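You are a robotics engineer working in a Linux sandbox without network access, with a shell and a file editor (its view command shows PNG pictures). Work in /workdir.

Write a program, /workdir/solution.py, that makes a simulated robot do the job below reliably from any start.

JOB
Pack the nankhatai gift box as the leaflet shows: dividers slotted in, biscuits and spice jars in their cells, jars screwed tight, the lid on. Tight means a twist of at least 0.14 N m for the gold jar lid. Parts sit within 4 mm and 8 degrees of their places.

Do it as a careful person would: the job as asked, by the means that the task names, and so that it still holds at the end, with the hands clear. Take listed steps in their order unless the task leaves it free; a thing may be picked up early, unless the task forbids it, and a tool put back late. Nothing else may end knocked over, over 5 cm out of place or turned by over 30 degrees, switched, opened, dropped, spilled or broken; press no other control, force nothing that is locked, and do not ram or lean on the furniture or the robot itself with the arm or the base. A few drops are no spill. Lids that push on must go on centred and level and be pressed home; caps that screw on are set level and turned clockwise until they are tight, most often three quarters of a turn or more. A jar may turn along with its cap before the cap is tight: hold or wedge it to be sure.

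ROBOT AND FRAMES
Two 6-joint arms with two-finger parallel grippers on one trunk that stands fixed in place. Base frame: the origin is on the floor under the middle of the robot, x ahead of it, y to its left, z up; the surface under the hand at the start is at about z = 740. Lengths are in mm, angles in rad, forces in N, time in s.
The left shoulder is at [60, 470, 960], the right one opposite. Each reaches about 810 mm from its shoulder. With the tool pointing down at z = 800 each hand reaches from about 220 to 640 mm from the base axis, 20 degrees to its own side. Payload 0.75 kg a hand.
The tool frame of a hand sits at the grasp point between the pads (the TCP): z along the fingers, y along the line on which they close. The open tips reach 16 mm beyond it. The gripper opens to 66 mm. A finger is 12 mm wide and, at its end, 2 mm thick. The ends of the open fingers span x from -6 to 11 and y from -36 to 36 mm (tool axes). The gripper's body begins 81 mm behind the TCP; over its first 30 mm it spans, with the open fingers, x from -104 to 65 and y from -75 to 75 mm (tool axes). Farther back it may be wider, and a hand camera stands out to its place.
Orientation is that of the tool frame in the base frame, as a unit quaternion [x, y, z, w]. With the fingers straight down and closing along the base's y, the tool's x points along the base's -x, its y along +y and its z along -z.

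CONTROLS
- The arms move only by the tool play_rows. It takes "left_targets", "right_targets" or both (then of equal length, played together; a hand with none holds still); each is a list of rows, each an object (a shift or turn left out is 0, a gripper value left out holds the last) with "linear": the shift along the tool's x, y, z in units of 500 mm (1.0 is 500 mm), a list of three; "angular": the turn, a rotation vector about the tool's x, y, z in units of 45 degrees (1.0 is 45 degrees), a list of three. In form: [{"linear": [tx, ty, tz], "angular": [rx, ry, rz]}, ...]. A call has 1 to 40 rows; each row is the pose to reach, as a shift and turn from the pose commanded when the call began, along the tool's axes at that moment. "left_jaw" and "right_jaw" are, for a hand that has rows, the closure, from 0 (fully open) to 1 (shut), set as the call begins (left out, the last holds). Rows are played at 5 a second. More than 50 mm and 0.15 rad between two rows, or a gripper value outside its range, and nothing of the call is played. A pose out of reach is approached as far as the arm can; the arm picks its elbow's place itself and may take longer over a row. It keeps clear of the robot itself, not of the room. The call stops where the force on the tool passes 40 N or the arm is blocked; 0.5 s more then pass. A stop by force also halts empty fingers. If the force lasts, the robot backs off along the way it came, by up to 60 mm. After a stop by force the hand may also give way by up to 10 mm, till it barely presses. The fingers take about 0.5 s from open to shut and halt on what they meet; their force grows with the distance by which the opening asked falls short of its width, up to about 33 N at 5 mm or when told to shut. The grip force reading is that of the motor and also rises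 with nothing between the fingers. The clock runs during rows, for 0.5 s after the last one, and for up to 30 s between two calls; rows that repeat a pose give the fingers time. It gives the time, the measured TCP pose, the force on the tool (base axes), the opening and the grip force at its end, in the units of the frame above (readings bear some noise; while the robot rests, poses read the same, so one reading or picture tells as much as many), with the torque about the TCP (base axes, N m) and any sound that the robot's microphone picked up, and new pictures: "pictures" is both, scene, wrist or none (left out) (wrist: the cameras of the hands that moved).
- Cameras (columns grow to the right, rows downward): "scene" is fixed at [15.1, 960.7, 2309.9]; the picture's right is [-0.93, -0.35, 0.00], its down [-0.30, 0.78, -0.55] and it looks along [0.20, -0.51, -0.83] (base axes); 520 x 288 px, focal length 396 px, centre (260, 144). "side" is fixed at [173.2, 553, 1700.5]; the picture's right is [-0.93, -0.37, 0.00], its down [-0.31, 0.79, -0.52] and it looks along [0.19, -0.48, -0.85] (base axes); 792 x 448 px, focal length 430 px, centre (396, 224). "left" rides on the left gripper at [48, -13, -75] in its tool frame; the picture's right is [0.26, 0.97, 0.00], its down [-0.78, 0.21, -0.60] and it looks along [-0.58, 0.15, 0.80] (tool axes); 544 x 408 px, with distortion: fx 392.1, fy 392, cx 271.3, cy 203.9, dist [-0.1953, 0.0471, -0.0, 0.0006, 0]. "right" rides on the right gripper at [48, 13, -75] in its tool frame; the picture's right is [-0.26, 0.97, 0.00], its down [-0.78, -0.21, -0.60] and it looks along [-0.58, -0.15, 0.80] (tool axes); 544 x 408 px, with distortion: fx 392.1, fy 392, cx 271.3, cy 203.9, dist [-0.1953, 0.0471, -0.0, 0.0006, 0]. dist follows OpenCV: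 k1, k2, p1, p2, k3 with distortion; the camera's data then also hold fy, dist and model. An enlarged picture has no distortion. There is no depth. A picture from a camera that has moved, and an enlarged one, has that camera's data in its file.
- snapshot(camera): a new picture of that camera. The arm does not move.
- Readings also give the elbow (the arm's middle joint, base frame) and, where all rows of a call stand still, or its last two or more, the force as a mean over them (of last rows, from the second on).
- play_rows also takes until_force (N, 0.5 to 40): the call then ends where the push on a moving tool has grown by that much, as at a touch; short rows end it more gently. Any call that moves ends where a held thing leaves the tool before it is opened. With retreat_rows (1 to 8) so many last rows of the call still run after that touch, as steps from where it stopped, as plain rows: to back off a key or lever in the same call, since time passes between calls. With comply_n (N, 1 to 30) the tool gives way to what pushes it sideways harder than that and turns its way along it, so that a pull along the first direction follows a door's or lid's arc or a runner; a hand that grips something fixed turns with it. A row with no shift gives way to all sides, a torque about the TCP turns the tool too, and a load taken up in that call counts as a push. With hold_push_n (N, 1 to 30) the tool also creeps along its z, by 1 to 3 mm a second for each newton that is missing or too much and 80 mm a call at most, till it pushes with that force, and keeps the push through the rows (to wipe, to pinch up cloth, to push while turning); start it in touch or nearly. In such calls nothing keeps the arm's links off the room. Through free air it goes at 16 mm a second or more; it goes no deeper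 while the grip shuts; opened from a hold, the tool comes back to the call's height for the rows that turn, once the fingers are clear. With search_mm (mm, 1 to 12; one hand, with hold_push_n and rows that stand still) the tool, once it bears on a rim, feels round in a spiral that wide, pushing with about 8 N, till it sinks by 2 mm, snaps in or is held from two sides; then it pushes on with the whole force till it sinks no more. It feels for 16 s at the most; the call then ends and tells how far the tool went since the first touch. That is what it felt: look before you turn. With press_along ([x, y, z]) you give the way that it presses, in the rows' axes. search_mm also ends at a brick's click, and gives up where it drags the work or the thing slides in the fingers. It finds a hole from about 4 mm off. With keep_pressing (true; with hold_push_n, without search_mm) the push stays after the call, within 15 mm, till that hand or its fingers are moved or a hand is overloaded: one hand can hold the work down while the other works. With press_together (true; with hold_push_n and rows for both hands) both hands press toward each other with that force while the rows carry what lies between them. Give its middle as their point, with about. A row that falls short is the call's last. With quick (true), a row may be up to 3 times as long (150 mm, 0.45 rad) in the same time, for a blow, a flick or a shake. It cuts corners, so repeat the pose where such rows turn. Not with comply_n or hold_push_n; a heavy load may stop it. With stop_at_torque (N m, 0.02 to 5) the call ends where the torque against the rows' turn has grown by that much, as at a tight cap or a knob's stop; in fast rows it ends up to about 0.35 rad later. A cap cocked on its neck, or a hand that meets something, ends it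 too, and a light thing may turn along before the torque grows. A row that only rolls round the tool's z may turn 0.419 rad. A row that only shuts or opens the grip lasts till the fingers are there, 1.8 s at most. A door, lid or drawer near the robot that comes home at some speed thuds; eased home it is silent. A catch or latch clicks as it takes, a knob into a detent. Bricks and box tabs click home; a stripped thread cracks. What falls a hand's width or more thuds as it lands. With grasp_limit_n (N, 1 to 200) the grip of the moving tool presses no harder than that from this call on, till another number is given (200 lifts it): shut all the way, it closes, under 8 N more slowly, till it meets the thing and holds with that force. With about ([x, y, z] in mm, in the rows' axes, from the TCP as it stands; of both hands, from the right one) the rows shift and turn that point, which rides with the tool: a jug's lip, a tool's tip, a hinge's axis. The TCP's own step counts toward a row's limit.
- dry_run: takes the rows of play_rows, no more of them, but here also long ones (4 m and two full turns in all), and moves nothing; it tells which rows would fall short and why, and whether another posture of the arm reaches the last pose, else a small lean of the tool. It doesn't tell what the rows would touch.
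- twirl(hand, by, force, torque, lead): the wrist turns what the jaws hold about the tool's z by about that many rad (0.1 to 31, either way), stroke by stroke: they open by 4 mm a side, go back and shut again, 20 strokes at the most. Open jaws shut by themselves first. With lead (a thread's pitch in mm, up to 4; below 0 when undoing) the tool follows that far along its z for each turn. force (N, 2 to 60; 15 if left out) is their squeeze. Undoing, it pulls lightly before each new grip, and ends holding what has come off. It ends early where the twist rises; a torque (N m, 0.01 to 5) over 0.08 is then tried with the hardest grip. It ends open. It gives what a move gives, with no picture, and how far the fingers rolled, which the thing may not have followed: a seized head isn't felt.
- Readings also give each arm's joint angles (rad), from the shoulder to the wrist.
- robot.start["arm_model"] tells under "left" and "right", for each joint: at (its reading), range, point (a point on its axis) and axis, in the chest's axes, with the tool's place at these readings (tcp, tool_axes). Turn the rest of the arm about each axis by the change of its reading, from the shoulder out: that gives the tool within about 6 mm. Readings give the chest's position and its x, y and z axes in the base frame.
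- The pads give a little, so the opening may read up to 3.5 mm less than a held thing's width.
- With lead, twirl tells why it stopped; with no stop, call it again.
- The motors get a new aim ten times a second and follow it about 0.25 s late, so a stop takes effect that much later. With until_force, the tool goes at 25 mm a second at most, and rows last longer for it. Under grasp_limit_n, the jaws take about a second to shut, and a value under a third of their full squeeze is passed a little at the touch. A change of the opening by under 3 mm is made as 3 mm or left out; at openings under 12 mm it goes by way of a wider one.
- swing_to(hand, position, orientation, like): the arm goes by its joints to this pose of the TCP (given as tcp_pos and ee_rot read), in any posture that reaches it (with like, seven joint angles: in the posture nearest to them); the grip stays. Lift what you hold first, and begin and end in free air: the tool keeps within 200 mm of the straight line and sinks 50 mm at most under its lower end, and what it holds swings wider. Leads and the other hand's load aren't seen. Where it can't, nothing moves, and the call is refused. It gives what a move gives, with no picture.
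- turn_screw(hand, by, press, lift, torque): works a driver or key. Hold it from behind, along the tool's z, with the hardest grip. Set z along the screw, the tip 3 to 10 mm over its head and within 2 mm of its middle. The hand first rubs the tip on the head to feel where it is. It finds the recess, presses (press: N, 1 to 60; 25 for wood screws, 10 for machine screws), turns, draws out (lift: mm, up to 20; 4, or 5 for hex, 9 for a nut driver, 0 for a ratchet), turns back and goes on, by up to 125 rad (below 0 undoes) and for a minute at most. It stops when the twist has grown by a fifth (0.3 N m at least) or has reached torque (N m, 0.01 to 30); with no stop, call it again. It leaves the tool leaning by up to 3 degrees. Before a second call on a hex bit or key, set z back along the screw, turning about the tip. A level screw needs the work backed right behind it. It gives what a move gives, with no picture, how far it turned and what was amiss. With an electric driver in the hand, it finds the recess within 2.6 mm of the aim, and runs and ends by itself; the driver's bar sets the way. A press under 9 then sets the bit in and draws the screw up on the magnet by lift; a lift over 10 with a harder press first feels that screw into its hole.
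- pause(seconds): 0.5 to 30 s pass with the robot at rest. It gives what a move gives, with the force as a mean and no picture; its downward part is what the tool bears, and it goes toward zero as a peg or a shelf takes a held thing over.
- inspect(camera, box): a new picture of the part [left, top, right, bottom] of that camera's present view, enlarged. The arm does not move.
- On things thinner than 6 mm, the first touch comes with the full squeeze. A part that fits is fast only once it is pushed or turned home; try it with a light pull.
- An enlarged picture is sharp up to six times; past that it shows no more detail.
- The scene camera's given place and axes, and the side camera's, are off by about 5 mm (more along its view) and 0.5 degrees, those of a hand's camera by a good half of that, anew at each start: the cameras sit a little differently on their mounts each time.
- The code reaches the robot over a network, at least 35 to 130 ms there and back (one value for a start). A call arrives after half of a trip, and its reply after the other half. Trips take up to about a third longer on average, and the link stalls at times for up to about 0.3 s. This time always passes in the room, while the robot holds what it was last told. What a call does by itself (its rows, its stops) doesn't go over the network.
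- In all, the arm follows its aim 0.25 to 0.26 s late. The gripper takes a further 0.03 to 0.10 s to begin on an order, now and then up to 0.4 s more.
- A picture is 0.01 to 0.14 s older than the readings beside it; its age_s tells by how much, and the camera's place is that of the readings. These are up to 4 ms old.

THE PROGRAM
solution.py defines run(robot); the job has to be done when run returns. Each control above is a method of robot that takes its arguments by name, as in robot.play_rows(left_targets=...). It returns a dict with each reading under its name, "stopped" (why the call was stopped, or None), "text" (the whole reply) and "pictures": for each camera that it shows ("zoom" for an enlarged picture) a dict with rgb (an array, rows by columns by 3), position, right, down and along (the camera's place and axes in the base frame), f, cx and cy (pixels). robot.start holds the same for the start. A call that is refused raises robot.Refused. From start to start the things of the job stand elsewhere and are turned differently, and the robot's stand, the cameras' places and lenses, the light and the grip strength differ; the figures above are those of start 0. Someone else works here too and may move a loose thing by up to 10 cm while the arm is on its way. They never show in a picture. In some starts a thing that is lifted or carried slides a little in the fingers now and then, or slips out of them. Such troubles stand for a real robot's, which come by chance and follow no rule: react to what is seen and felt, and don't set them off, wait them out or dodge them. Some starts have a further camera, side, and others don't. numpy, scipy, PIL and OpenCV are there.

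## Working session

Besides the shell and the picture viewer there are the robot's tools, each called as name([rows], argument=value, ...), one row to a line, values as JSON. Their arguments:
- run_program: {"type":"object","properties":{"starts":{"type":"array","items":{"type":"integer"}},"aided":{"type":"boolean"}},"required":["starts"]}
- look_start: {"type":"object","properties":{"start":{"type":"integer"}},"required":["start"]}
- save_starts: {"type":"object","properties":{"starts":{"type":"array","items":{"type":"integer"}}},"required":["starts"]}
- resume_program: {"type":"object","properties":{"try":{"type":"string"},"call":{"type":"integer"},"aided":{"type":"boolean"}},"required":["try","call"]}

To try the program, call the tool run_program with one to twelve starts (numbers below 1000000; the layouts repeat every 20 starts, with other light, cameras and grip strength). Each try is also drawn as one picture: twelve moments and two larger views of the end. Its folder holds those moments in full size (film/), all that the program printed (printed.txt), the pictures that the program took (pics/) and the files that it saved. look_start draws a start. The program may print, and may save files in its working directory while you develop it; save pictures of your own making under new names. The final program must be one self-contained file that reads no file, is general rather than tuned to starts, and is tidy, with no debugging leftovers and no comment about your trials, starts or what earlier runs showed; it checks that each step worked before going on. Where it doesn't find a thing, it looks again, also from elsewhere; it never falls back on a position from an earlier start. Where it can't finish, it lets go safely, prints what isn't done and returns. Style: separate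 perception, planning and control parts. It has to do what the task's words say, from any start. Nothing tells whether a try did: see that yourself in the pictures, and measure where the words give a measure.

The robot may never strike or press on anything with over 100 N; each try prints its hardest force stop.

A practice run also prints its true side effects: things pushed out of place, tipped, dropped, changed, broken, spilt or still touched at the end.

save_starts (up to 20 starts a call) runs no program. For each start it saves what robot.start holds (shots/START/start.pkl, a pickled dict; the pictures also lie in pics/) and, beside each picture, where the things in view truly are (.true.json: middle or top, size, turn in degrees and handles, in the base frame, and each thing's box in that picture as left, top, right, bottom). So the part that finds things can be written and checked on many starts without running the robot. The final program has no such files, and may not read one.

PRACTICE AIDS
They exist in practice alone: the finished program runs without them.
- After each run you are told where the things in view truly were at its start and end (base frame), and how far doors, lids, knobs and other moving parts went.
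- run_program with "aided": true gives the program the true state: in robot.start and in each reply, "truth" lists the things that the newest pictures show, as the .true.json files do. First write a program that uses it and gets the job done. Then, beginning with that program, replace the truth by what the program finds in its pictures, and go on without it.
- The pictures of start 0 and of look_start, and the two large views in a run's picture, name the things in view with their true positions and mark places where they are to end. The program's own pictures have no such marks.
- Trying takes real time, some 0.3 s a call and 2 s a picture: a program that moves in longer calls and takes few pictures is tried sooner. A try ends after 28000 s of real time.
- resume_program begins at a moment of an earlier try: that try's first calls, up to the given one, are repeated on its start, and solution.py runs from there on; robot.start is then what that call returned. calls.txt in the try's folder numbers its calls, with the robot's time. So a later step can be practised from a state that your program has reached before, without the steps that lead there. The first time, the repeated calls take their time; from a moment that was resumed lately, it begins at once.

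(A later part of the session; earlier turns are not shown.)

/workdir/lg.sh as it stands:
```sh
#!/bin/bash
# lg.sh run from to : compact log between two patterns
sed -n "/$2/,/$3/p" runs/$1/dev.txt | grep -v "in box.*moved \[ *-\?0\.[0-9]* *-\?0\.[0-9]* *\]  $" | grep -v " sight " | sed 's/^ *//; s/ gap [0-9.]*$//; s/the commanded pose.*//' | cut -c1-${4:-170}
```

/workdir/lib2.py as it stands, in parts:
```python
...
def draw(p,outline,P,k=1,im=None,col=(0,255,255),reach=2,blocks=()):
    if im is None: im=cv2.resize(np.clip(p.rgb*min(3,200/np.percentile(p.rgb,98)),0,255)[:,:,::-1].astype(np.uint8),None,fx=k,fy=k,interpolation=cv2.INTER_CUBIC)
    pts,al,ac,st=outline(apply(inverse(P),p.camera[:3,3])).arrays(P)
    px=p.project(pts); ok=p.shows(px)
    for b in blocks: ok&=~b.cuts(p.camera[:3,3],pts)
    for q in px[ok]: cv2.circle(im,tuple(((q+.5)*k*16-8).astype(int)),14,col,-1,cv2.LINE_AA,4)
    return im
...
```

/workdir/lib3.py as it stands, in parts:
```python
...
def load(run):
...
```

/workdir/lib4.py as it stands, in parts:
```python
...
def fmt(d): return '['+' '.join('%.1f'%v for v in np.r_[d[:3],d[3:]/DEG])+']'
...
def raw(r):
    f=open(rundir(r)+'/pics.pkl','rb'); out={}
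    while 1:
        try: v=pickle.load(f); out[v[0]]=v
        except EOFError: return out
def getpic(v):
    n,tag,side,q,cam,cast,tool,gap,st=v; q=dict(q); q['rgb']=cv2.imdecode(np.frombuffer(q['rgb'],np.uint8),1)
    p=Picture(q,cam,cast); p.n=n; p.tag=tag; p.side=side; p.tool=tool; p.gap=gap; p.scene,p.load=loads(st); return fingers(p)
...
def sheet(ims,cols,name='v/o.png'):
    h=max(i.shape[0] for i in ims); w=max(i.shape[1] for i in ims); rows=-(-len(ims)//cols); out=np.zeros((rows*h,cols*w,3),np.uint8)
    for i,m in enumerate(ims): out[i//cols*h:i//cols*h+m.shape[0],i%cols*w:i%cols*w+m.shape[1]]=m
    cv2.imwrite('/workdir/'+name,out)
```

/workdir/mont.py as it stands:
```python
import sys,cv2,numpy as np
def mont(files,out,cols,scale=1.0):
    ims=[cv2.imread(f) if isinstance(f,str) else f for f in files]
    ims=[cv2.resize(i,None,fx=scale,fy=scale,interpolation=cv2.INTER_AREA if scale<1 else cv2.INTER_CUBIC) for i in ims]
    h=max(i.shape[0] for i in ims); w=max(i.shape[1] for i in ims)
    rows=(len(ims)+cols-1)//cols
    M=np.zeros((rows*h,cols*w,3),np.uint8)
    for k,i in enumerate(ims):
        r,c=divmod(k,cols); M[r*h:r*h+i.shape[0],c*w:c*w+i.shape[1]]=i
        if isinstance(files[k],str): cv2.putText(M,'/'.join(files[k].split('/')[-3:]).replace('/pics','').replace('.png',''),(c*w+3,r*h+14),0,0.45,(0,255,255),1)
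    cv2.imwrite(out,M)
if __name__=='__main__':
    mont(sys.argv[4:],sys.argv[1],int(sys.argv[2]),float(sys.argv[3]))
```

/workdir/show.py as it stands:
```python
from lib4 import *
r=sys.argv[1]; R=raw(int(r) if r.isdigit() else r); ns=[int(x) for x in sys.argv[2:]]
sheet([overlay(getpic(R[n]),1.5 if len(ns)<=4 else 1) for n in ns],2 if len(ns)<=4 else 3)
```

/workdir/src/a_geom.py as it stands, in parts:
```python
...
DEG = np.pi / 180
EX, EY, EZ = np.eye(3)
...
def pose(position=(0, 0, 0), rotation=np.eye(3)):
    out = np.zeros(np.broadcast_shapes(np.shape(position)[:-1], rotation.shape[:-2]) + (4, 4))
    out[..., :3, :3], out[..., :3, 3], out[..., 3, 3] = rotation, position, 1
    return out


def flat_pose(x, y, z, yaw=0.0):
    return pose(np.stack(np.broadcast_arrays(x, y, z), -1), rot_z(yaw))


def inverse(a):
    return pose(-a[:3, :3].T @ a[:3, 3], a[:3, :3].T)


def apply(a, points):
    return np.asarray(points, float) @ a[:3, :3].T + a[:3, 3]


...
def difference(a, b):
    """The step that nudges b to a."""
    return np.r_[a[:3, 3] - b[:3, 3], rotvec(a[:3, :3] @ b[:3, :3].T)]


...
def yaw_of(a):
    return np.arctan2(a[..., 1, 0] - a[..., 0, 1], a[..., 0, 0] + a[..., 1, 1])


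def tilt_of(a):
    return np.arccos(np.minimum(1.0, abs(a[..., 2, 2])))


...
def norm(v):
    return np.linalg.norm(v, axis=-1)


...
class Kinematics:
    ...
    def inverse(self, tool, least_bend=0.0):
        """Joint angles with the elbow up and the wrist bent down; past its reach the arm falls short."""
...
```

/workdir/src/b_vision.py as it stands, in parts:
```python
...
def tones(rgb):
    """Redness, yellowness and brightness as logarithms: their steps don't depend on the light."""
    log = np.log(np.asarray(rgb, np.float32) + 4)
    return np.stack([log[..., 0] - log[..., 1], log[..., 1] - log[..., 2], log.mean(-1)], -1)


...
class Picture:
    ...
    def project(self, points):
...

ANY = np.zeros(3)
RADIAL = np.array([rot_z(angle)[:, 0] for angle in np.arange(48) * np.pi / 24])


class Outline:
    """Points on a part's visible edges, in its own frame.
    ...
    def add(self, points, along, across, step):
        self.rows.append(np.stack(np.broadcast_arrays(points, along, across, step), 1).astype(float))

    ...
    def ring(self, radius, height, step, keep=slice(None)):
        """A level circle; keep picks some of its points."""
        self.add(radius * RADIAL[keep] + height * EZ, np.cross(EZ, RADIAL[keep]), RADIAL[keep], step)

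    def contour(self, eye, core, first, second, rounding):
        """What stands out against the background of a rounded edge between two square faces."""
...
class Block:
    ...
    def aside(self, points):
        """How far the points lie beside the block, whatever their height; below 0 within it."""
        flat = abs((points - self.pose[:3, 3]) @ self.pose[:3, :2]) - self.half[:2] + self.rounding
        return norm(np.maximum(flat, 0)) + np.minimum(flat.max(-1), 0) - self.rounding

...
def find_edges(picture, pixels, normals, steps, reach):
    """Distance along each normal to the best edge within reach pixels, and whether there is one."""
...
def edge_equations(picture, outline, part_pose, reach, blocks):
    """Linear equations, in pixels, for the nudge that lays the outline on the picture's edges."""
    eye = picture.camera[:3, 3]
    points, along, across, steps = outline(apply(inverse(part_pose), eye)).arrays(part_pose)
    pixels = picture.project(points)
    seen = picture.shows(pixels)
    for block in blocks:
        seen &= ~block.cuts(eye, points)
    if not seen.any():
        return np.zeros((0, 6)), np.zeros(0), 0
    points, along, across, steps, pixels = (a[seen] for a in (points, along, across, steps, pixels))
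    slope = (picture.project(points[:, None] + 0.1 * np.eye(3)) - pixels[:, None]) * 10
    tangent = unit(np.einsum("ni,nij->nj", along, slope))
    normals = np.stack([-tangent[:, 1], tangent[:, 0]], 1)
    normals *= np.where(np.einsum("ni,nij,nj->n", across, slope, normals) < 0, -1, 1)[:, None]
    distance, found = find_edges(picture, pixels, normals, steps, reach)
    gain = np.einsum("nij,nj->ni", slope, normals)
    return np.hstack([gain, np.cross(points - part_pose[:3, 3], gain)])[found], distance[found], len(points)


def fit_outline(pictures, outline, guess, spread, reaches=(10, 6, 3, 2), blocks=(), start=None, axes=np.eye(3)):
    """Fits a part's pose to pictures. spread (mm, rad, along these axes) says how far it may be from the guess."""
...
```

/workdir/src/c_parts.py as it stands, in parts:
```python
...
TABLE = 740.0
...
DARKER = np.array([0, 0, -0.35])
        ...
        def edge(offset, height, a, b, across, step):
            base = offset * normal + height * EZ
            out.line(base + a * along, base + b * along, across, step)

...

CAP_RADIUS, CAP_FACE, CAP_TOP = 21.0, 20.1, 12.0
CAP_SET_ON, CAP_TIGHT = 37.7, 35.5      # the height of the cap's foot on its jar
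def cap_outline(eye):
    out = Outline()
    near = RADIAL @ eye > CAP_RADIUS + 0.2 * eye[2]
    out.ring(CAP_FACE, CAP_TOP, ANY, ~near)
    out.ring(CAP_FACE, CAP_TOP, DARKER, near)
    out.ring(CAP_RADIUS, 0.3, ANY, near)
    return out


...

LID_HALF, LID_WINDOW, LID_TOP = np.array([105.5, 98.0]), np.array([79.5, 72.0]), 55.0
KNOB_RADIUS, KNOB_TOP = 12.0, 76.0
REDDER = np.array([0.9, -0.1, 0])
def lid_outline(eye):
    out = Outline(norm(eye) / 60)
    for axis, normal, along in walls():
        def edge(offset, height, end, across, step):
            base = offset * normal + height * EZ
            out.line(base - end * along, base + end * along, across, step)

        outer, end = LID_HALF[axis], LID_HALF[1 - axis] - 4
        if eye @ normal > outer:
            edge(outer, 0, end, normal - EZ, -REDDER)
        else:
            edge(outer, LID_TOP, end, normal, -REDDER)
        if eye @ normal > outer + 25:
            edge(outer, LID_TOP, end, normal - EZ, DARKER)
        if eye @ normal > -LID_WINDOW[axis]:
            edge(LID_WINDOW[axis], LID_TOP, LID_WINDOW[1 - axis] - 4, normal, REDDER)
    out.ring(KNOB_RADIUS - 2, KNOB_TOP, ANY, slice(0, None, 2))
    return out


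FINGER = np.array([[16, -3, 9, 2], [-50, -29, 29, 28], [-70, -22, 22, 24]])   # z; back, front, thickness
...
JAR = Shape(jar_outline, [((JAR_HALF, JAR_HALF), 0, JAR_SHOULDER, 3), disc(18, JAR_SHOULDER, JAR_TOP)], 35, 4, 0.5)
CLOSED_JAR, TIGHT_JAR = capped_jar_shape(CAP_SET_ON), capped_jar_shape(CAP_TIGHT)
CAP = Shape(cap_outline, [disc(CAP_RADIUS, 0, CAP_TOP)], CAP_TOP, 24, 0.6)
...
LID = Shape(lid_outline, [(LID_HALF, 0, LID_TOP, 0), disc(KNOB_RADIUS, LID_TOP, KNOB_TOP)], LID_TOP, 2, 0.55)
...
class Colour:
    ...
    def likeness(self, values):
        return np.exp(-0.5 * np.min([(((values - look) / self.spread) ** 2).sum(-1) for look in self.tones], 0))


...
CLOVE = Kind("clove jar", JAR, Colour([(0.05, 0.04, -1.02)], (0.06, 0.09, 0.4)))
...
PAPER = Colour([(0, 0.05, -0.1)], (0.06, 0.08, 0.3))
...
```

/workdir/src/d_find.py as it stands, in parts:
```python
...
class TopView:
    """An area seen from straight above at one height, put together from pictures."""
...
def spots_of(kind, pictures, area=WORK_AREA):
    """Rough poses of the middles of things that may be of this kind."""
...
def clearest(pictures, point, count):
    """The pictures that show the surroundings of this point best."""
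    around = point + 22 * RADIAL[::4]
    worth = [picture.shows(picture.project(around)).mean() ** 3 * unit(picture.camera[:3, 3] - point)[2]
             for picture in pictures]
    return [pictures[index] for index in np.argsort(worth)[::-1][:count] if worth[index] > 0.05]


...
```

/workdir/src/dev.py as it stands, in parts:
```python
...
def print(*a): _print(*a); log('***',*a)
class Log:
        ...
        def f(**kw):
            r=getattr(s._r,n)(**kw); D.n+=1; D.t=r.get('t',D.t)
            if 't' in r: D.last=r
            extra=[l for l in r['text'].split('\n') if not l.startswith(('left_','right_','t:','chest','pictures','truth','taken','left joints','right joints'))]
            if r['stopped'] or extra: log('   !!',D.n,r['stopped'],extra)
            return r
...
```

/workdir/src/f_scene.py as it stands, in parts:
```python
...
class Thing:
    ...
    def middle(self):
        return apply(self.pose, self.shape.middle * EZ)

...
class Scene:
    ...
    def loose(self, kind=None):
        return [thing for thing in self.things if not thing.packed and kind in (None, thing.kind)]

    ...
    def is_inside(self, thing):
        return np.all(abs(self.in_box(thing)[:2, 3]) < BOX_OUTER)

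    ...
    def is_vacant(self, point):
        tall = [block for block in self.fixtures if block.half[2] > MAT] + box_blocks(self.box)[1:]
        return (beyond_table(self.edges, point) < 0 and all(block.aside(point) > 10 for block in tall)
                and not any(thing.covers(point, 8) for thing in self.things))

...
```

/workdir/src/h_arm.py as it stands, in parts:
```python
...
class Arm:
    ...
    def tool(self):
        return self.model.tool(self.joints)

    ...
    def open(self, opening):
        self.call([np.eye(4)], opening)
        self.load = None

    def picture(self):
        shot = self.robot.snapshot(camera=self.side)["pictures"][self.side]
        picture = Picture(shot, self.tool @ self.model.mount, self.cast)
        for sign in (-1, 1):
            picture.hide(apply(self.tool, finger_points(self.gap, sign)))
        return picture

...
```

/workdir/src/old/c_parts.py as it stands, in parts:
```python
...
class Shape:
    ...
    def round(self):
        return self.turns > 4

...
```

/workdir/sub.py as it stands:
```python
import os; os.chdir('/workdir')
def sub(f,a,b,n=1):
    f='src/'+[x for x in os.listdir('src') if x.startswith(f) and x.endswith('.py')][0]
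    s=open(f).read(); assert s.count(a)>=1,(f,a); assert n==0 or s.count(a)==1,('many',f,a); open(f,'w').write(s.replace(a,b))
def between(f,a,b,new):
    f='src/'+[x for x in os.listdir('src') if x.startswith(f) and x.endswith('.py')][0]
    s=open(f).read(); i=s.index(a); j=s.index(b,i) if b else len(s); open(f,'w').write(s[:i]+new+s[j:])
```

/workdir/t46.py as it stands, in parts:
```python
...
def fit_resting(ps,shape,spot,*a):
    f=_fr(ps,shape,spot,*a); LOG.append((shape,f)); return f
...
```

View /workdir/v/o.png

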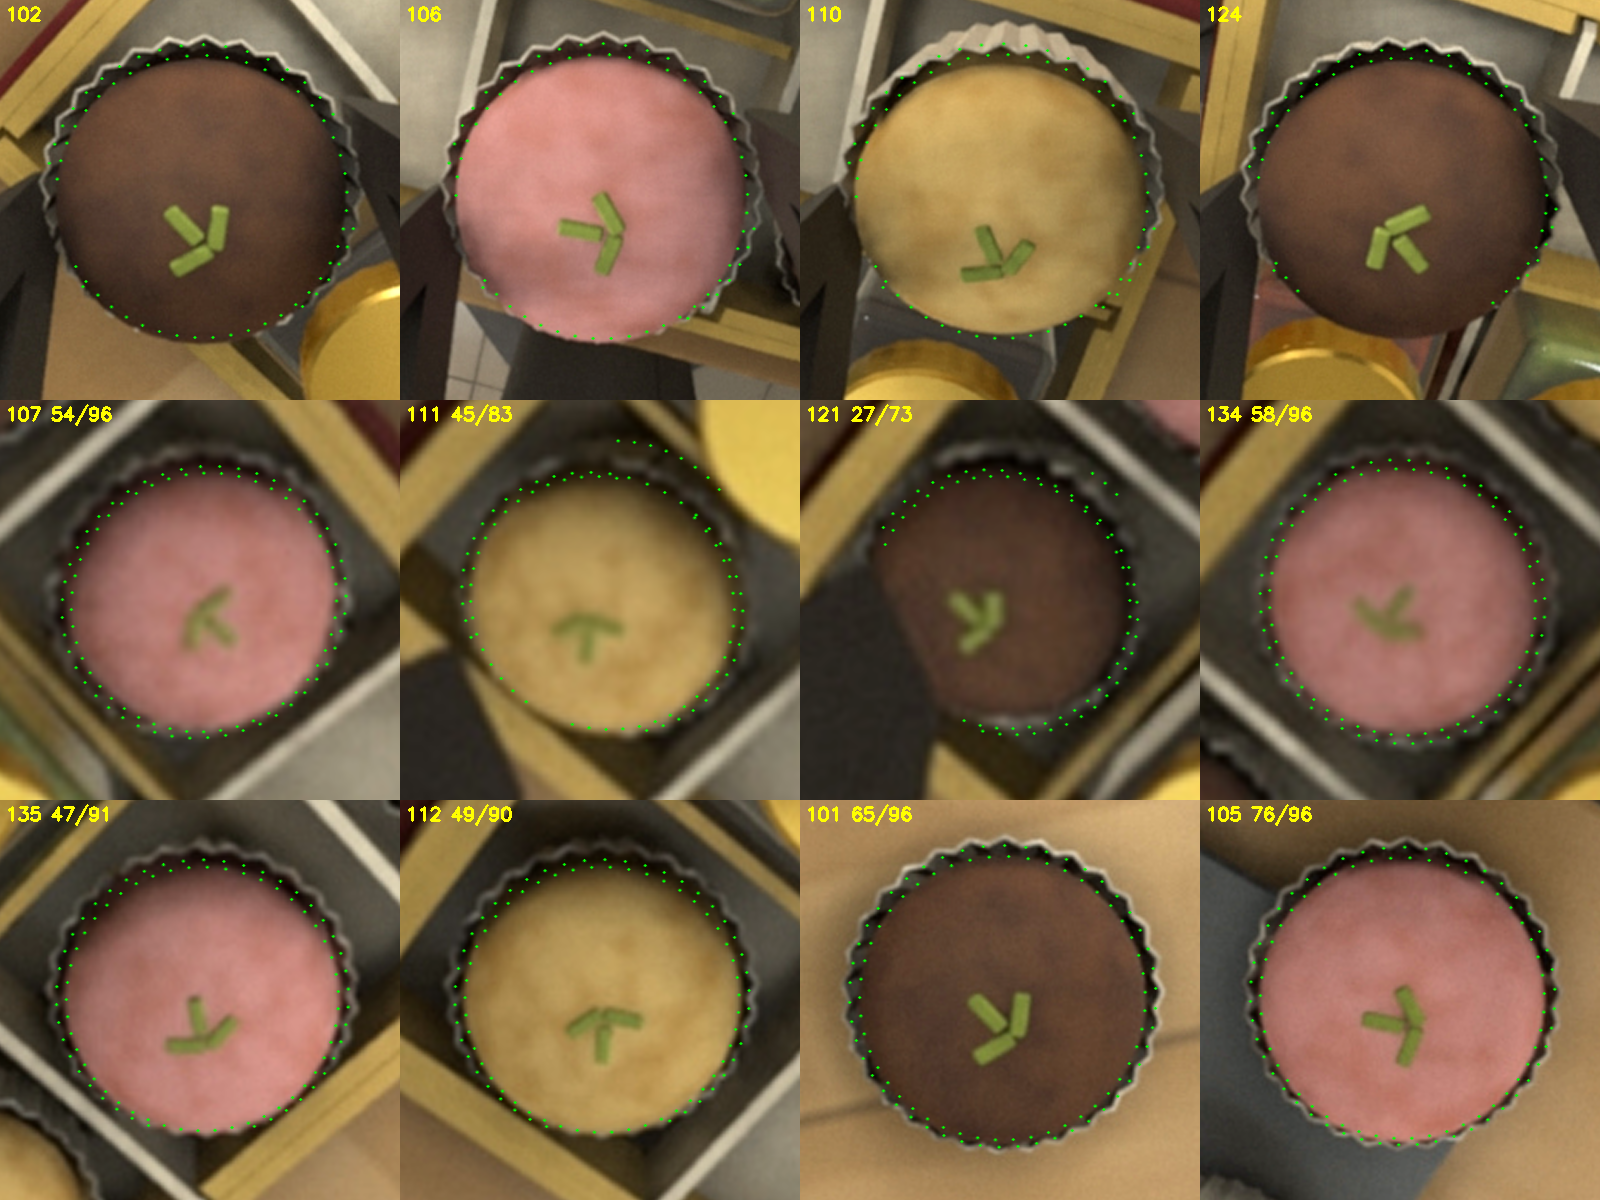

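```bash
cd /workdir; ./lg.sh 031_start86 "STEP 19 " "END" 150 | grep -v "shut\|in box" | head -70; grep -n "held" runs/031_start86/dev.txt | tail -8 | cut -c1-20
```

```text
STEP 19 box lid in its place call 666 t 1140 real 1599
locate right box lid [ 533.6 -256.7  749.7]
p137 resting 188/189 [0.1 -0.5 -0.7 0.1 -0.0 -0.0] z 749.0
p138 refit box lid 123/132 [0.1 -0.2 1.1 -0.0 0.2 -0.0] 
move c671 [1.0 0.0 0.4 -0.2 -0.2 0.2] e1.22 tilt 0
move c672 [-0.1 -1.4 -0.9 -0.1 0.2 -0.1] e1.24 tilt 0
move c674 [-2.4 -1.4 -7.8 0.1 0.6 -0.1] e1.24 tilt 0
p139 held 34/36 [0.6 -0.0 0.2 0.0 -0.1 0.7] 32/34 [-0.2 -0.3 1.0 0.1 -0.4 0.3] 
p139 box 142/276 [0.5 0.5 1.3 0.2 0.1 0.2] BAD
p140 box 103/265 [-0.6 -0.1 -0.1 -0.0 -0.0 -0.1] BAD
p141 search_box None
p142 box 130/261 [-0.1 0.6 -0.3 -0.0 -0.0 -0.0] BAD
p143 search_box None
p144 box 158/267 [0.1 0.6 -0.8 0.2 -0.0 0.2] 
p145 held 10/34 [0.2 0.2 0.1 0.0 -0.0 -0.1] 14/44 [-2.4 -0.5 4.4 -0.5 0.4 2.4] BAD
p145 box 151/252 [-0.0 -0.8 0.6 0.2 0.1 0.0] 
move c689 [-1.2 3.4 0.7 0.0 -0.3 0.1] e1.11 tilt 0
move c690 [-3.1 2.7 -2.7 0.0 0.3 0.4] e1.12 tilt 0
move c691 [2.4 -2.6 -2.5 -0.2 0.3 0.2] e1.13 tilt 0
move c692 [3.3 -1.4 8.9 0.1 -0.2 -1.0] e1.13 tilt 0
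wiggle [3.4 -1.5 6.7 0.7 -0.7 -1.2]
move c694 [3.5 -1.5 8.4 0.6 -0.6 -1.2] e1.15 tilt 0
lower False [4.3 -0.8 19.4 0.6 -0.6 -1.2]
*** The box lid has caught on something.
p146 held 18/29 [-0.2 -0.1 0.4 -0.1 0.3 -3.8] 29/30 [3.2 -0.3 -1.1 -0.0 2.2 -0.7] 
p146 box 141/265 [-0.2 0.6 0.5 0.2 0.1 0.0] BAD
p147 box 81/269 [0.1 0.6 0.5 -0.1 -0.0 -0.5] BAD
p148 search_box None
p149 box 125/249 [-0.0 0.7 -0.7 -0.0 -0.1 -0.1] BAD
p150 search_box None
p151 box 135/238 [-0.8 1.1 -1.0 0.1 0.0 0.1] 
p152 held 22/28 [0.1 0.0 0.5 -0.1 0.3 -4.1] 30/31 [3.0 -0.1 -0.8 -0.3 2.0 -0.7] 
p152 box 139/256 [1.0 -0.8 0.6 0.2 0.1 -0.1] BAD
p153 box 105/271 [1.6 -1.2 -0.3 0.0 -0.1 -0.4] BAD
p154 search_box None
p155 box 119/235 [1.0 -0.6 -0.5 -0.0 -0.1 -0.2] BAD
p156 search_box None
p157 box 137/261 [1.3 -0.0 -0.9 0.1 -0.0 -0.1] BAD
p158 search_box None
*** Trouble: the box is not to be found.
p159 box 313/464 [0.8 -0.6 0.6 0.0 -0.1 -0.2] 
p160 box 157/187 [0.4 0.0 -0.1 0.1 0.2 -0.1] 
STEP 19 box lid in its place call 734 t 1248 real 1757
locate right box lid [ 532.9 -255.   750.6]
p161 resting 193/197 [-0.6 1.6 -1.5 0.0 -0.0 5.3] z 749.1
p162 refit box lid 125/131 [0.0 -0.2 1.1 0.0 0.2 -0.1] 
move c739 [-1.1 -1.1 -1.4 0.1 -0.1 0.4] e1.24 tilt 0
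move c740 [0.4 -0.4 -0.4 0.0 -0.0 -0.0] e1.24 tilt 0
move c742 [-1.5 1.1 -5.3 -0.4 0.8 -0.2] e1.21 tilt 0
p163 held 34/37 [0.4 -0.1 0.0 0.0 -0.1 0.4] 36/37 [-0.0 -0.3 0.1 0.2 -0.3 -0.2] 
p163 box 135/267 [-0.6 0.2 0.6 0.3 0.1 0.2] BAD
p164 box 100/276 [-0.5 0.1 0.5 -0.0 -0.0 0.0] BAD
p165 search_box None
p166 box 151/281 [-0.5 0.3 0.0 -0.0 -0.0 -0.0] BAD
p167 search_box None
p168 box 162/271 [-0.5 0.2 -0.7 0.1 -0.0 0.1] 
p169 held 8/37 [0.3 0.1 0.1 0.0 -0.0 -0.2] 16/47 [-3.0 -0.6 5.2 -0.5 0.3 2.7] BAD
p169 box 155/256 [0.2 -0.3 0.7 0.2 0.1 0.1] 
move c757 [-4.0 0.8 -1.4 0.1 0.1 0.4] e1.13 tilt 0
move c758 [1.3 -0.7 -1.1 -0.1 0.0 0.1] e1.12 tilt 0
move c759 [0.6 -1.7 -2.3 -0.3 0.2 -0.0] e1.12 tilt 0
move c760 [1.7 1.4 7.3 0.6 -0.7 -0.9] e1.13 tilt 0
wiggle [-1.2 -0.6 -2.9 0.2 0.1 -0.6]
move c762 [-1.2 -0.6 -2.5 0.2 0.1 -0.6] e1.15 tilt 0
move c763 [-0.2 0.8 2.5 0.0 0.2 -0.5] e1.13 tilt 0
press 18 [0.2 -0.5 -6.7 -0.5 -0.2 1.0] [-3.3, -3.5, 22.6]
lower True [0.0 -0.4 -4.3 -0.5 -0.0 0.5]
locate right box lid [333.4  -8.7 747. ]
p170 resting 167/172 [0.1 1.1 0.6 0.1 -0.0 0.4] z 747.6
*** The box is packed and closed.
444:  p127 held 32/5
485:  p134 held 41/7
511:  p139 held 34/3
518:  p145 held 10/3
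528:  p146 held 18/2
535:  p152 held 22/2
564:  p163 held 34/3
571:  p169 held 8/37
```

```bash
cd /workdir; python3 show.py 031_start86 139 145 146 140
```

```text
(no output)
```

View /workdir/v/o.png

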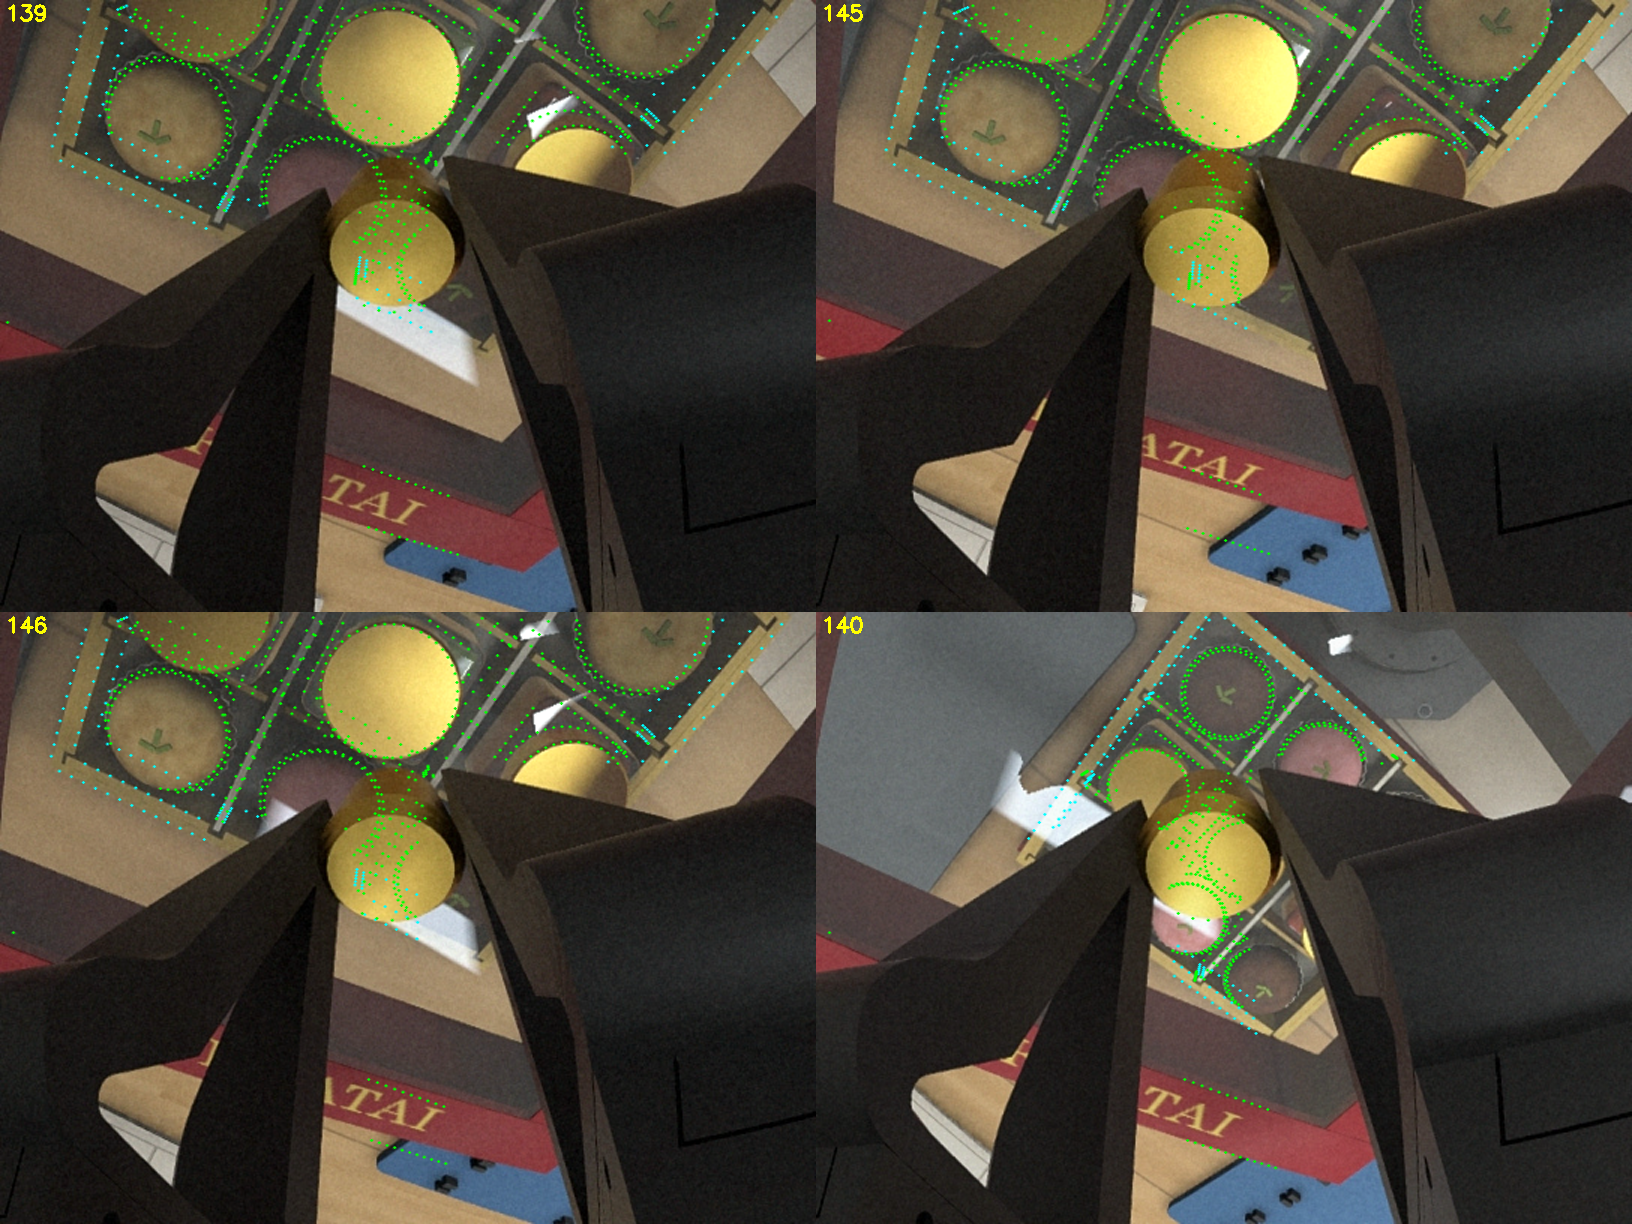

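```bash
cd /workdir; ./lg.sh 031_start85 "STEP 6 " "END" 250 | head -8; grep stock runs/031_start85/dev.txt | cut -c1-700; python3 - <<'EOF'
from lib4 import *
R=raw('031_start85'); p=getpic(R[max(R)]); sc=p.scene
for b in sc.fixtures: print(b.pose[:3,3],b.half,yaw_of(b.pose)/DEG)
ps=[getpic(v) for v in R.values() if 'survey' in v[1]]
v=TopView(ps,TABLE+3); m=(PAPER.likeness(v.tones)>0.3)
im=np.zeros(v.tones.shape,np.uint8); im[...]=np.clip(np.exp(v.tones[...,2:]-v.tones[...,2].max())*255,0,255); im[m]=(0,0,255)
for b in sc.fixtures: im[abs(b.aside(v.points))<1.5]=(0,255,0)
cv2.imwrite('v/o.png',cv2.resize(im[::-1,::-1],None,fx=1.5,fy=1.5))
EOF
```

```text
STEP 6 clove jar in its place call 218 t 396 real 547
SLIDE left [423.8  77. ] -161 -> [330.  35.] -180 10
p68 box 462/602 [-0.2 0.2 0.0 -0.0 0.2 -0.1] 
move c222 [2.0 1.1 3.3 -0.2 -0.1 -0.2] e1.07 tilt 0
shut c223 7.6 [-0.4 -0.2 -0.3 -0.0 0.2 0.0]
move c227 [-0.9 1.2 -4.0 0.2 0.3 0.1] e1.32 tilt 0
p69 box 462/579 [1.7 -0.7 -0.1 0.0 0.2 -0.1] 
locate left clove jar [ 788.2 -475.9  738.5]
  p41 stock [('saffro', 423, 348, 749, 0), ('pistac', 448, 270, 749, 0), ('box li', 537, -203, 749, 0), ('jar li', 301, 506, 740, 0), ('rose b', 321, -121, 749, 0), ('jar li', 453, 554, 739, 0), ('short ', 612, 344, 749, 0), ('jar li', 292, 258, 747, 10), ('short ', 572, 345, 748, 0), ('long d', 492, 347, 748, 0), ('rose b', 300, -374, 740, 6), ('cardam', 320, -205, 749, 6), ('cocoa ', 353, -297, 748, 0), ('long d', 533, 345, 748, 0), ('cocoa ', 391, -122, 745, 0), ('cardam', 391, -203, 751, 0), ('clove ', 788, -476, 738, 13)] missing []
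[467.4 347.4 744. ] [121.4 166.3   4. ] 88.87670135498047
[ 461. -204.  744.] [125.5 168.5   4. ] 90.0
[745. 129. 890.] [220.5  62.5 150. ] 90.0
```

View /workdir/v/o.png

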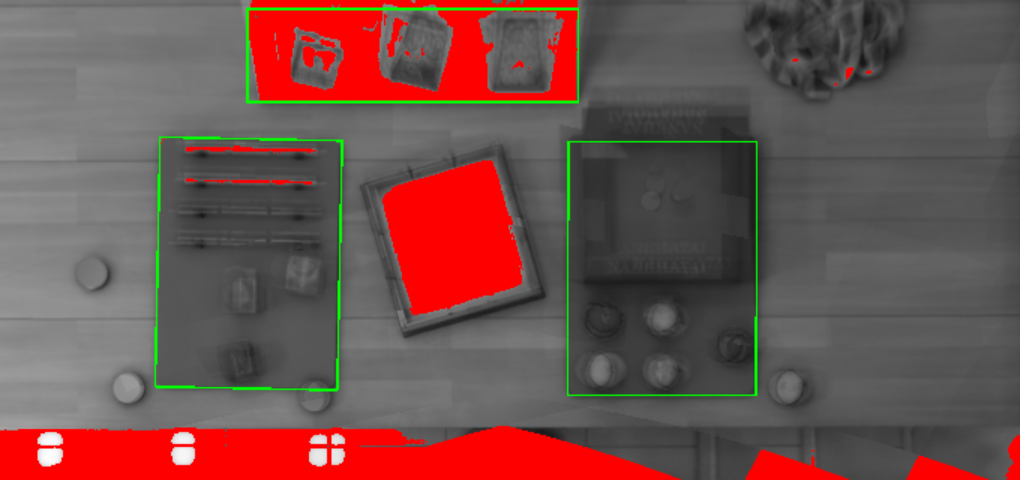

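```bash
cd /workdir; python3 - <<'EOF'
from lib4 import *
R=raw('031_start85'); p=getpic(R[max(R)]); sc=p.scene
ps=[getpic(v) for v in R.values() if 'survey' in v[1]]
sc.things=[]
for spot in spots_of(CLOVE,ps)[:7]:
    if not sc.is_vacant(spot[:3,3]): print('x',spot[:3,3]); continue
    c=clearest(ps,spot[:3,3],4); f=fit_resting(c,JAR,spot); print(spot[:3,3],len(c),f.matched,f.seen,f.pose[:3,3],tilt_of(f.pose)/DEG)
T=pickle.load(open('truth_all.pkl','rb')); print(type(T))
import collections
d=collections.defaultdict(list)
for k,v in (T.items() if isinstance(T,dict) else enumerate(T)):
    for t in v: d[t['name']].append(t['centre']+[t['tilt']])
for n,v in d.items(): v=np.array(v); print(n,v.min(0),v.max(0))
EOF
```

```text
[328. 354. 781.] 3 94 191 [336.3 357.7 751.8] 14.168418825969699
x [ 232. -544.  781.]
[ 598. -146.  781.] 4 76 350 [ 598.  -153.4  763.1] 22.53332485022021
x [226. -84. 781.]
[ 794. -472.  781.] 3 142 238 [ 788.5 -476.3  738.9] 12.25547812987914
x [ 232. -388.  781.]
x [234.  70. 781.]
<class 'dict'>
gift box [433. -90. 753.   0.] [597. 110. 753.   0.]
long divider [476. 182. 758.   0.] [622. 400. 758.   0.]
short divider [556. 177. 758. 180.] [702. 400. 758. 180.]
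square saffron jar [296. 233. 762.   0.] [617. 578. 770.   6.]
square pistachio jar [292.  85. 767.   0.] [514. 418. 770.  16.]
square clove jar [316. 289. 762.   0.] [547. 541. 770.  13.]
cardamom biscuit case [ 294. -536.  756.    0.] [ 507. -155.  764.    0.]
rose biscuit case [ 277. -531.  756.    0.] [638. -70. 764.  21.]
cocoa biscuit case [ 294. -529.  756.    0.] [502. -73. 764.   0.]
gift box lid [ 530. -359.  785.    0.] [ 643. -127.  786.    3.]
gold jar lid [298. 298. 746.   0.] [622. 551. 754.  22.]
```

```bash
cd /workdir; python3 - <<'EOF'
from lib4 import *
R=raw('031_start85'); p=getpic(R[max(R)]); sc=p.scene
ps=[getpic(v) for v in R.values() if 'survey' in v[1]]
def crop(p,shape,P,txt,S=45):
    c=p.project(apply(P,shape.middle*.6*EZ)); s=int(S*392/norm(p.camera[:3,3]-P[:3,3])); K=400/(2*s)
    im=draw(p,shape.outline,P,K,col=(0,255,0)); pad=400; im=cv2.copyMakeBorder(im,pad,pad,pad,pad,0)
    x,y=(c*K+pad).astype(int); im=im[max(y-200,0):y+200,max(x-200,0):x+200].copy(); cv2.putText(im,txt,(5,20),0,.6,(0,255,255),2); return im
spot=spots_of(CLOVE,ps)[0]; c=clearest(ps,spot[:3,3],4); f=fit_resting(c,JAR,spot)
T=pickle.load(open('truth_all.pkl','rb')); print([t for t in T[5] if 'clove' in t['name']])
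sheet([crop(q,JAR,f.pose,str(q.n)) for q in c]+[cv2.resize(cv2.cvtColor(c[0].rgb.astype(np.uint8),cv2.COLOR_RGB2BGR),(400,300))],4)
EOF
```

```text
[{'name': 'square clove jar', 'centre': [331.0, 353.0, 770.0], 'size': [46.0, 46.0, 44.0], 'yaw': 99.0, 'tilt': 0, 'foot_top_z': [748.0, 792.0], 'box': [354, -23, 429, 40]}]
```

View /workdir/v/o.png

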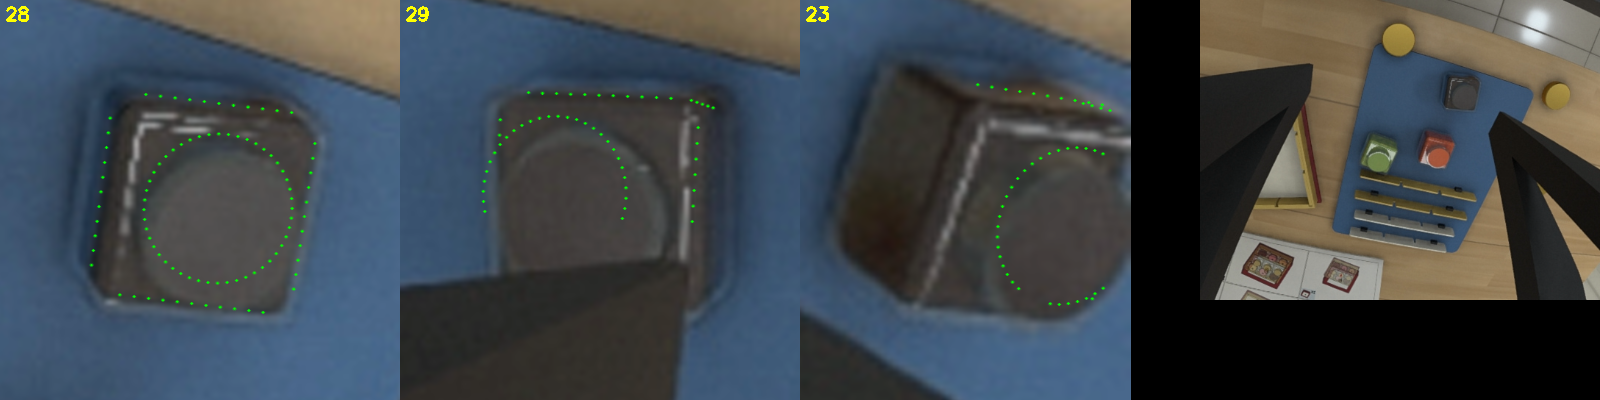

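```bash
cd /workdir; cp -r src src_031; cat > t51.py <<'EOF'
from lib4 import *
# cap outline variants on stored pictures
def mk(r1,z1,r2,z2):
    def o(eye):
        out=Outline(); near=RADIAL@eye>CAP_RADIUS+0.2*eye[2]
        out.ring(r1,z1,ANY,~near); out.ring(r2,z2,DARKER,near); out.ring(CAP_RADIUS,0.3,ANY,near); return out
    return o
def mk2(r,rr):
    def o(eye):
        out=Outline(); near=RADIAL@eye>CAP_RADIUS+0.2*eye[2]
        out.contour(eye,(r-rr)*RADIAL+(12-rr)*EZ,RADIAL,EZ,rr)
        out.ring(r,11.1,DARKER,near); out.ring(CAP_RADIUS,0.3,ANY,near); return out
    return o
V={'old':mk(20.1,12,20.1,12),'21':mk(21,11.1,21,11.1),'20.7':mk(20.7,11.4,20.9,11.1),'20.5':mk(20.5,11.6,20.9,11.1)}
res={}
for r in ('031_start80','031_start82','031_start83','031_start86'):
    R=raw(r)
    for n,v in R.items():
        tag=v[1]; kind=None
        if tag.endswith('line_up') or tag in('look_closely','take','tighten'):
            p=getpic(v); sc=p.scene
            if p.load:
                if p.load.thing.shape is not CAP: continue
                P=p.tool@inverse(p.load.hold); kind='hand'; sp=[4,4,4,.01,.1,.01]
            elif tag=='tighten':
                j=min([t for t in sc.things if t.shape in(CLOSED_JAR,)],key=lambda t:norm((t.pose-p.tool)[:2,3])); P=j.pose@pose(CAP_SET_ON*EZ); kind='jar'; sp=[3,3,3,.01,.01,.01]
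            else:
                t=min(sc.loose(),key=lambda t:norm(p.project(t.middle)-[272,110])+1e3*((t.middle-p.camera[:3,3])@p.camera[:3,2]<0))
                if t.shape is not CAP or sc.is_inside(t): continue
                e=min(b.aside(t.middle) for b in sc.fixtures)
                if abs(e)<21 and not e<-5: continue
                P=flat_pose(*t.middle[:2],748 if e<0 else 740); kind=tag; sp=[5,5,4,.01,.01,.01]
            for k,o in V.items():
                f=fit_outline([p],o,P,sp,(14,8,4,2,2),axes=p.tool[:3,:3] if p.load else np.eye(3)); res.setdefault((kind,k),[]).append([f.share,(f.pose-P)[2,3]])
for k,v in sorted(res.items()): v=np.array(v); print(k,len(v),'share %.2f'%np.median(v[:,0]),'dz %.1f +- %.1f'%(np.median(v[:,1]),v[:,1].std()))
EOF
python3 t51.py
```

```text
('hand', '20.5') 27 share 0.84 dz -0.6 +- 1.9
('hand', '20.7') 27 share 0.86 dz -0.6 +- 2.0
('hand', '21') 27 share 0.89 dz -1.0 +- 2.2
('hand', 'old') 27 share 0.72 dz -0.7 +- 1.8
```

```bash
cd /workdir; sed -i "s/tag=v\[1\]; kind=None/tag=v[1].split('\/')[-1]; kind=None/; s/if tag.endswith('line_up') or tag in('look_closely','take','tighten'):/if tag in('line_up','look_closely','take','tighten') and 'check_box' not in v[1]:/" t51.py; python3 t51.py
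```

```text
Traceback (most recent call last):
  File "/workdir/t51.py", line 28, in <module>
    t=min(sc.loose(),key=lambda t:norm(p.project(t.middle)-[272,110])+1e3*((t.middle-p.camera[:3,3])@p.camera[:3,2]<0))
ValueError: min() iterable argument is empty
```

```bash
cd /workdir; sed -i "s/t=min(sc.loose(),key/t=min(sc.things,key/" t51.py; python3 t51.py
```

```text
('hand', '20.5') 27 share 0.84 dz -0.6 +- 1.9
('hand', '20.7') 27 share 0.86 dz -0.6 +- 2.0
('hand', '21') 27 share 0.89 dz -1.0 +- 2.2
('hand', 'old') 27 share 0.72 dz -0.7 +- 1.8
('jar', '20.5') 10 share 0.72 dz 1.5 +- 0.9
('jar', '20.7') 10 share 0.80 dz 1.1 +- 0.5
('jar', '21') 10 share 0.85 dz 0.4 +- 0.4
('jar', 'old') 10 share 0.73 dz 3.9 +- 1.5
('look_closely', '20.5') 11 share 1.00 dz 0.5 +- 0.8
('look_closely', '20.7') 11 share 1.00 dz -1.2 +- 0.9
('look_closely', '21') 11 share 0.98 dz -3.5 +- 0.8
('look_closely', 'old') 11 share 0.98 dz 3.3 +- 0.8
('take', '20.5') 10 share 0.83 dz 1.2 +- 0.8
('take', '20.7') 10 share 0.86 dz 0.6 +- 0.8
('take', '21') 10 share 0.90 dz -0.2 +- 0.8
('take', 'old') 10 share 0.83 dz 2.8 +- 1.4
```

```bash
cd /workdir; cat > e11.py <<'EOF'
from sub import *
# --- vision
sub('b_','''    """Linear equations, in pixels, for the nudge that lays the outline on the picture's edges."""''',
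'''    """Linear equations for the nudge that lays the outline on the picture's edges.

    Their unit, and that of reach, is a pixel or the outlines' own roughness, whichever is larger.
    """''')
sub('b_','''    distance, found = find_edges(picture, pixels, normals, steps, reach)
    gain = np.einsum("nij,nj->ni", slope, normals)
    return np.hstack([gain, np.cross(points - part_pose[:3, 3], gain)])[found], distance[found], len(points)''',
'''    grain = max(1.0, ROUGHNESS * picture.focal[0] / np.median(norm(points - eye)))
    distance, found = find_edges(picture, pixels, normals, steps, round(reach * grain))
    gain = np.einsum("nij,nj->ni", slope, normals) / grain
    return np.hstack([gain, np.cross(points - part_pose[:3, 3], gain)])[found], distance[found] / grain, len(points)''')
sub('b_','ANY = np.zeros(3)\n','ANY = np.zeros(3)\nROUGHNESS = 0.45\n')
# --- shapes
sub('c_','CAP_RADIUS, CAP_FACE, CAP_TOP = 21.0, 20.1, 12.0','CAP_RADIUS, CAP_BEVEL, CAP_TOP = 21.0, 11.1, 12.0')
sub('c_','''    out.ring(CAP_FACE, CAP_TOP, ANY, ~near)
    out.ring(CAP_FACE, CAP_TOP, DARKER, near)''','''    out.ring(CAP_RADIUS - 0.1, CAP_BEVEL, ANY, ~near)
    out.ring(CAP_RADIUS, CAP_BEVEL, DARKER, near)''')
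sub('c_','''LID_HALF, LID_WINDOW, LID_TOP = np.array([105.5, 98.0]), np.array([79.5, 72.0]), 55.0''',
'''LID_HALF, LID_WINDOW = np.array([105.5, 98.0]), np.array([79.5, 72.0])
LID_WALL, LID_TOP = 4.0, 55.0''')
sub('c_','''            edge(LID_WINDOW[axis], LID_TOP, LID_WINDOW[1 - axis] - 4, normal, REDDER)
''','''            edge(LID_WINDOW[axis], LID_TOP, LID_WINDOW[1 - axis] - 4, normal, REDDER)
        foot = (outer - LID_WALL) * normal + np.outer(np.arange(-90, 91, 1.5 * out.spacing), along)
        at_window = foot + (eye - foot) * LID_TOP / eye[2]
        out.add(foot[np.all(abs(at_window[:, :2]) < LID_WINDOW - 2, 1)], along, normal, ANY)
''')
EOF
python3 e11.py; python3 - <<'EOF'
from lib4 import *
import lib4
R=raw('031_start86')
for w in (2,2.5,3,3.5,4,4.5,5,6):
    lib4.LID_WALL=w; o=[]
    for n in (139,163,138,162):
        p=getpic(R[n]); P=p.tool@inverse(p.load.hold) if p.load else [t for t in p.scene.things if t.shape is LID][0].pose
        f=fit_outline([p],lid_outline,P,[.6,.6,.6,.004,.004,.02],(8,4,2)); o.append('%d/%d %s'%(f.matched,f.seen,fmt(difference(f.pose,P))))
    print(w,*o[:3])
EOF
```

```text
2 45/65 [-0.3 0.3 -0.3 0.6 -0.1 0.3] 40/66 [-0.2 0.3 -0.4 0.4 0.0 -0.1] 128/177 [0.1 -0.1 0.9 0.0 0.1 -0.1]
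2.5 54/66 [-0.3 0.1 -0.2 0.5 -0.1 0.4] 54/70 [-0.2 0.5 -0.3 0.5 -0.0 0.3] 131/176 [0.1 -0.2 0.9 0.0 0.1 -0.1]
3 54/66 [-0.2 -0.1 -0.1 0.3 -0.2 0.5] 58/71 [-0.0 0.3 -0.3 0.4 -0.1 0.3] 136/178 [0.1 -0.2 0.9 0.0 0.1 -0.0]
3.5 59/66 [0.2 -0.3 -0.3 0.2 -0.4 0.4] 66/70 [0.3 0.1 -0.5 0.3 -0.3 0.3] 135/192 [0.2 -0.3 0.9 -0.1 0.0 -0.1]
4 60/67 [0.1 -0.5 0.1 0.1 -0.4 0.4] 64/69 [0.1 -0.0 0.1 0.2 -0.3 0.3] 129/191 [0.3 -0.3 0.9 -0.1 -0.0 -0.0]
4.5 54/68 [-0.1 -0.6 0.5 0.1 -0.4 0.5] 59/72 [0.1 -0.2 0.3 0.1 -0.3 0.3] 128/193 [0.4 -0.3 0.8 -0.1 -0.1 0.1]
5 47/67 [-0.0 -0.9 0.6 -0.1 -0.5 0.7] 49/72 [0.1 -0.5 0.4 -0.0 -0.4 0.3] 123/193 [0.4 -0.3 0.8 -0.1 -0.1 0.1]
6 34/71 [0.0 -0.8 0.6 -0.0 -0.5 1.0] 46/73 [0.2 -1.0 0.7 -0.2 -0.5 0.7] 124/194 [0.3 -0.3 0.8 -0.1 0.0 0.0]
```

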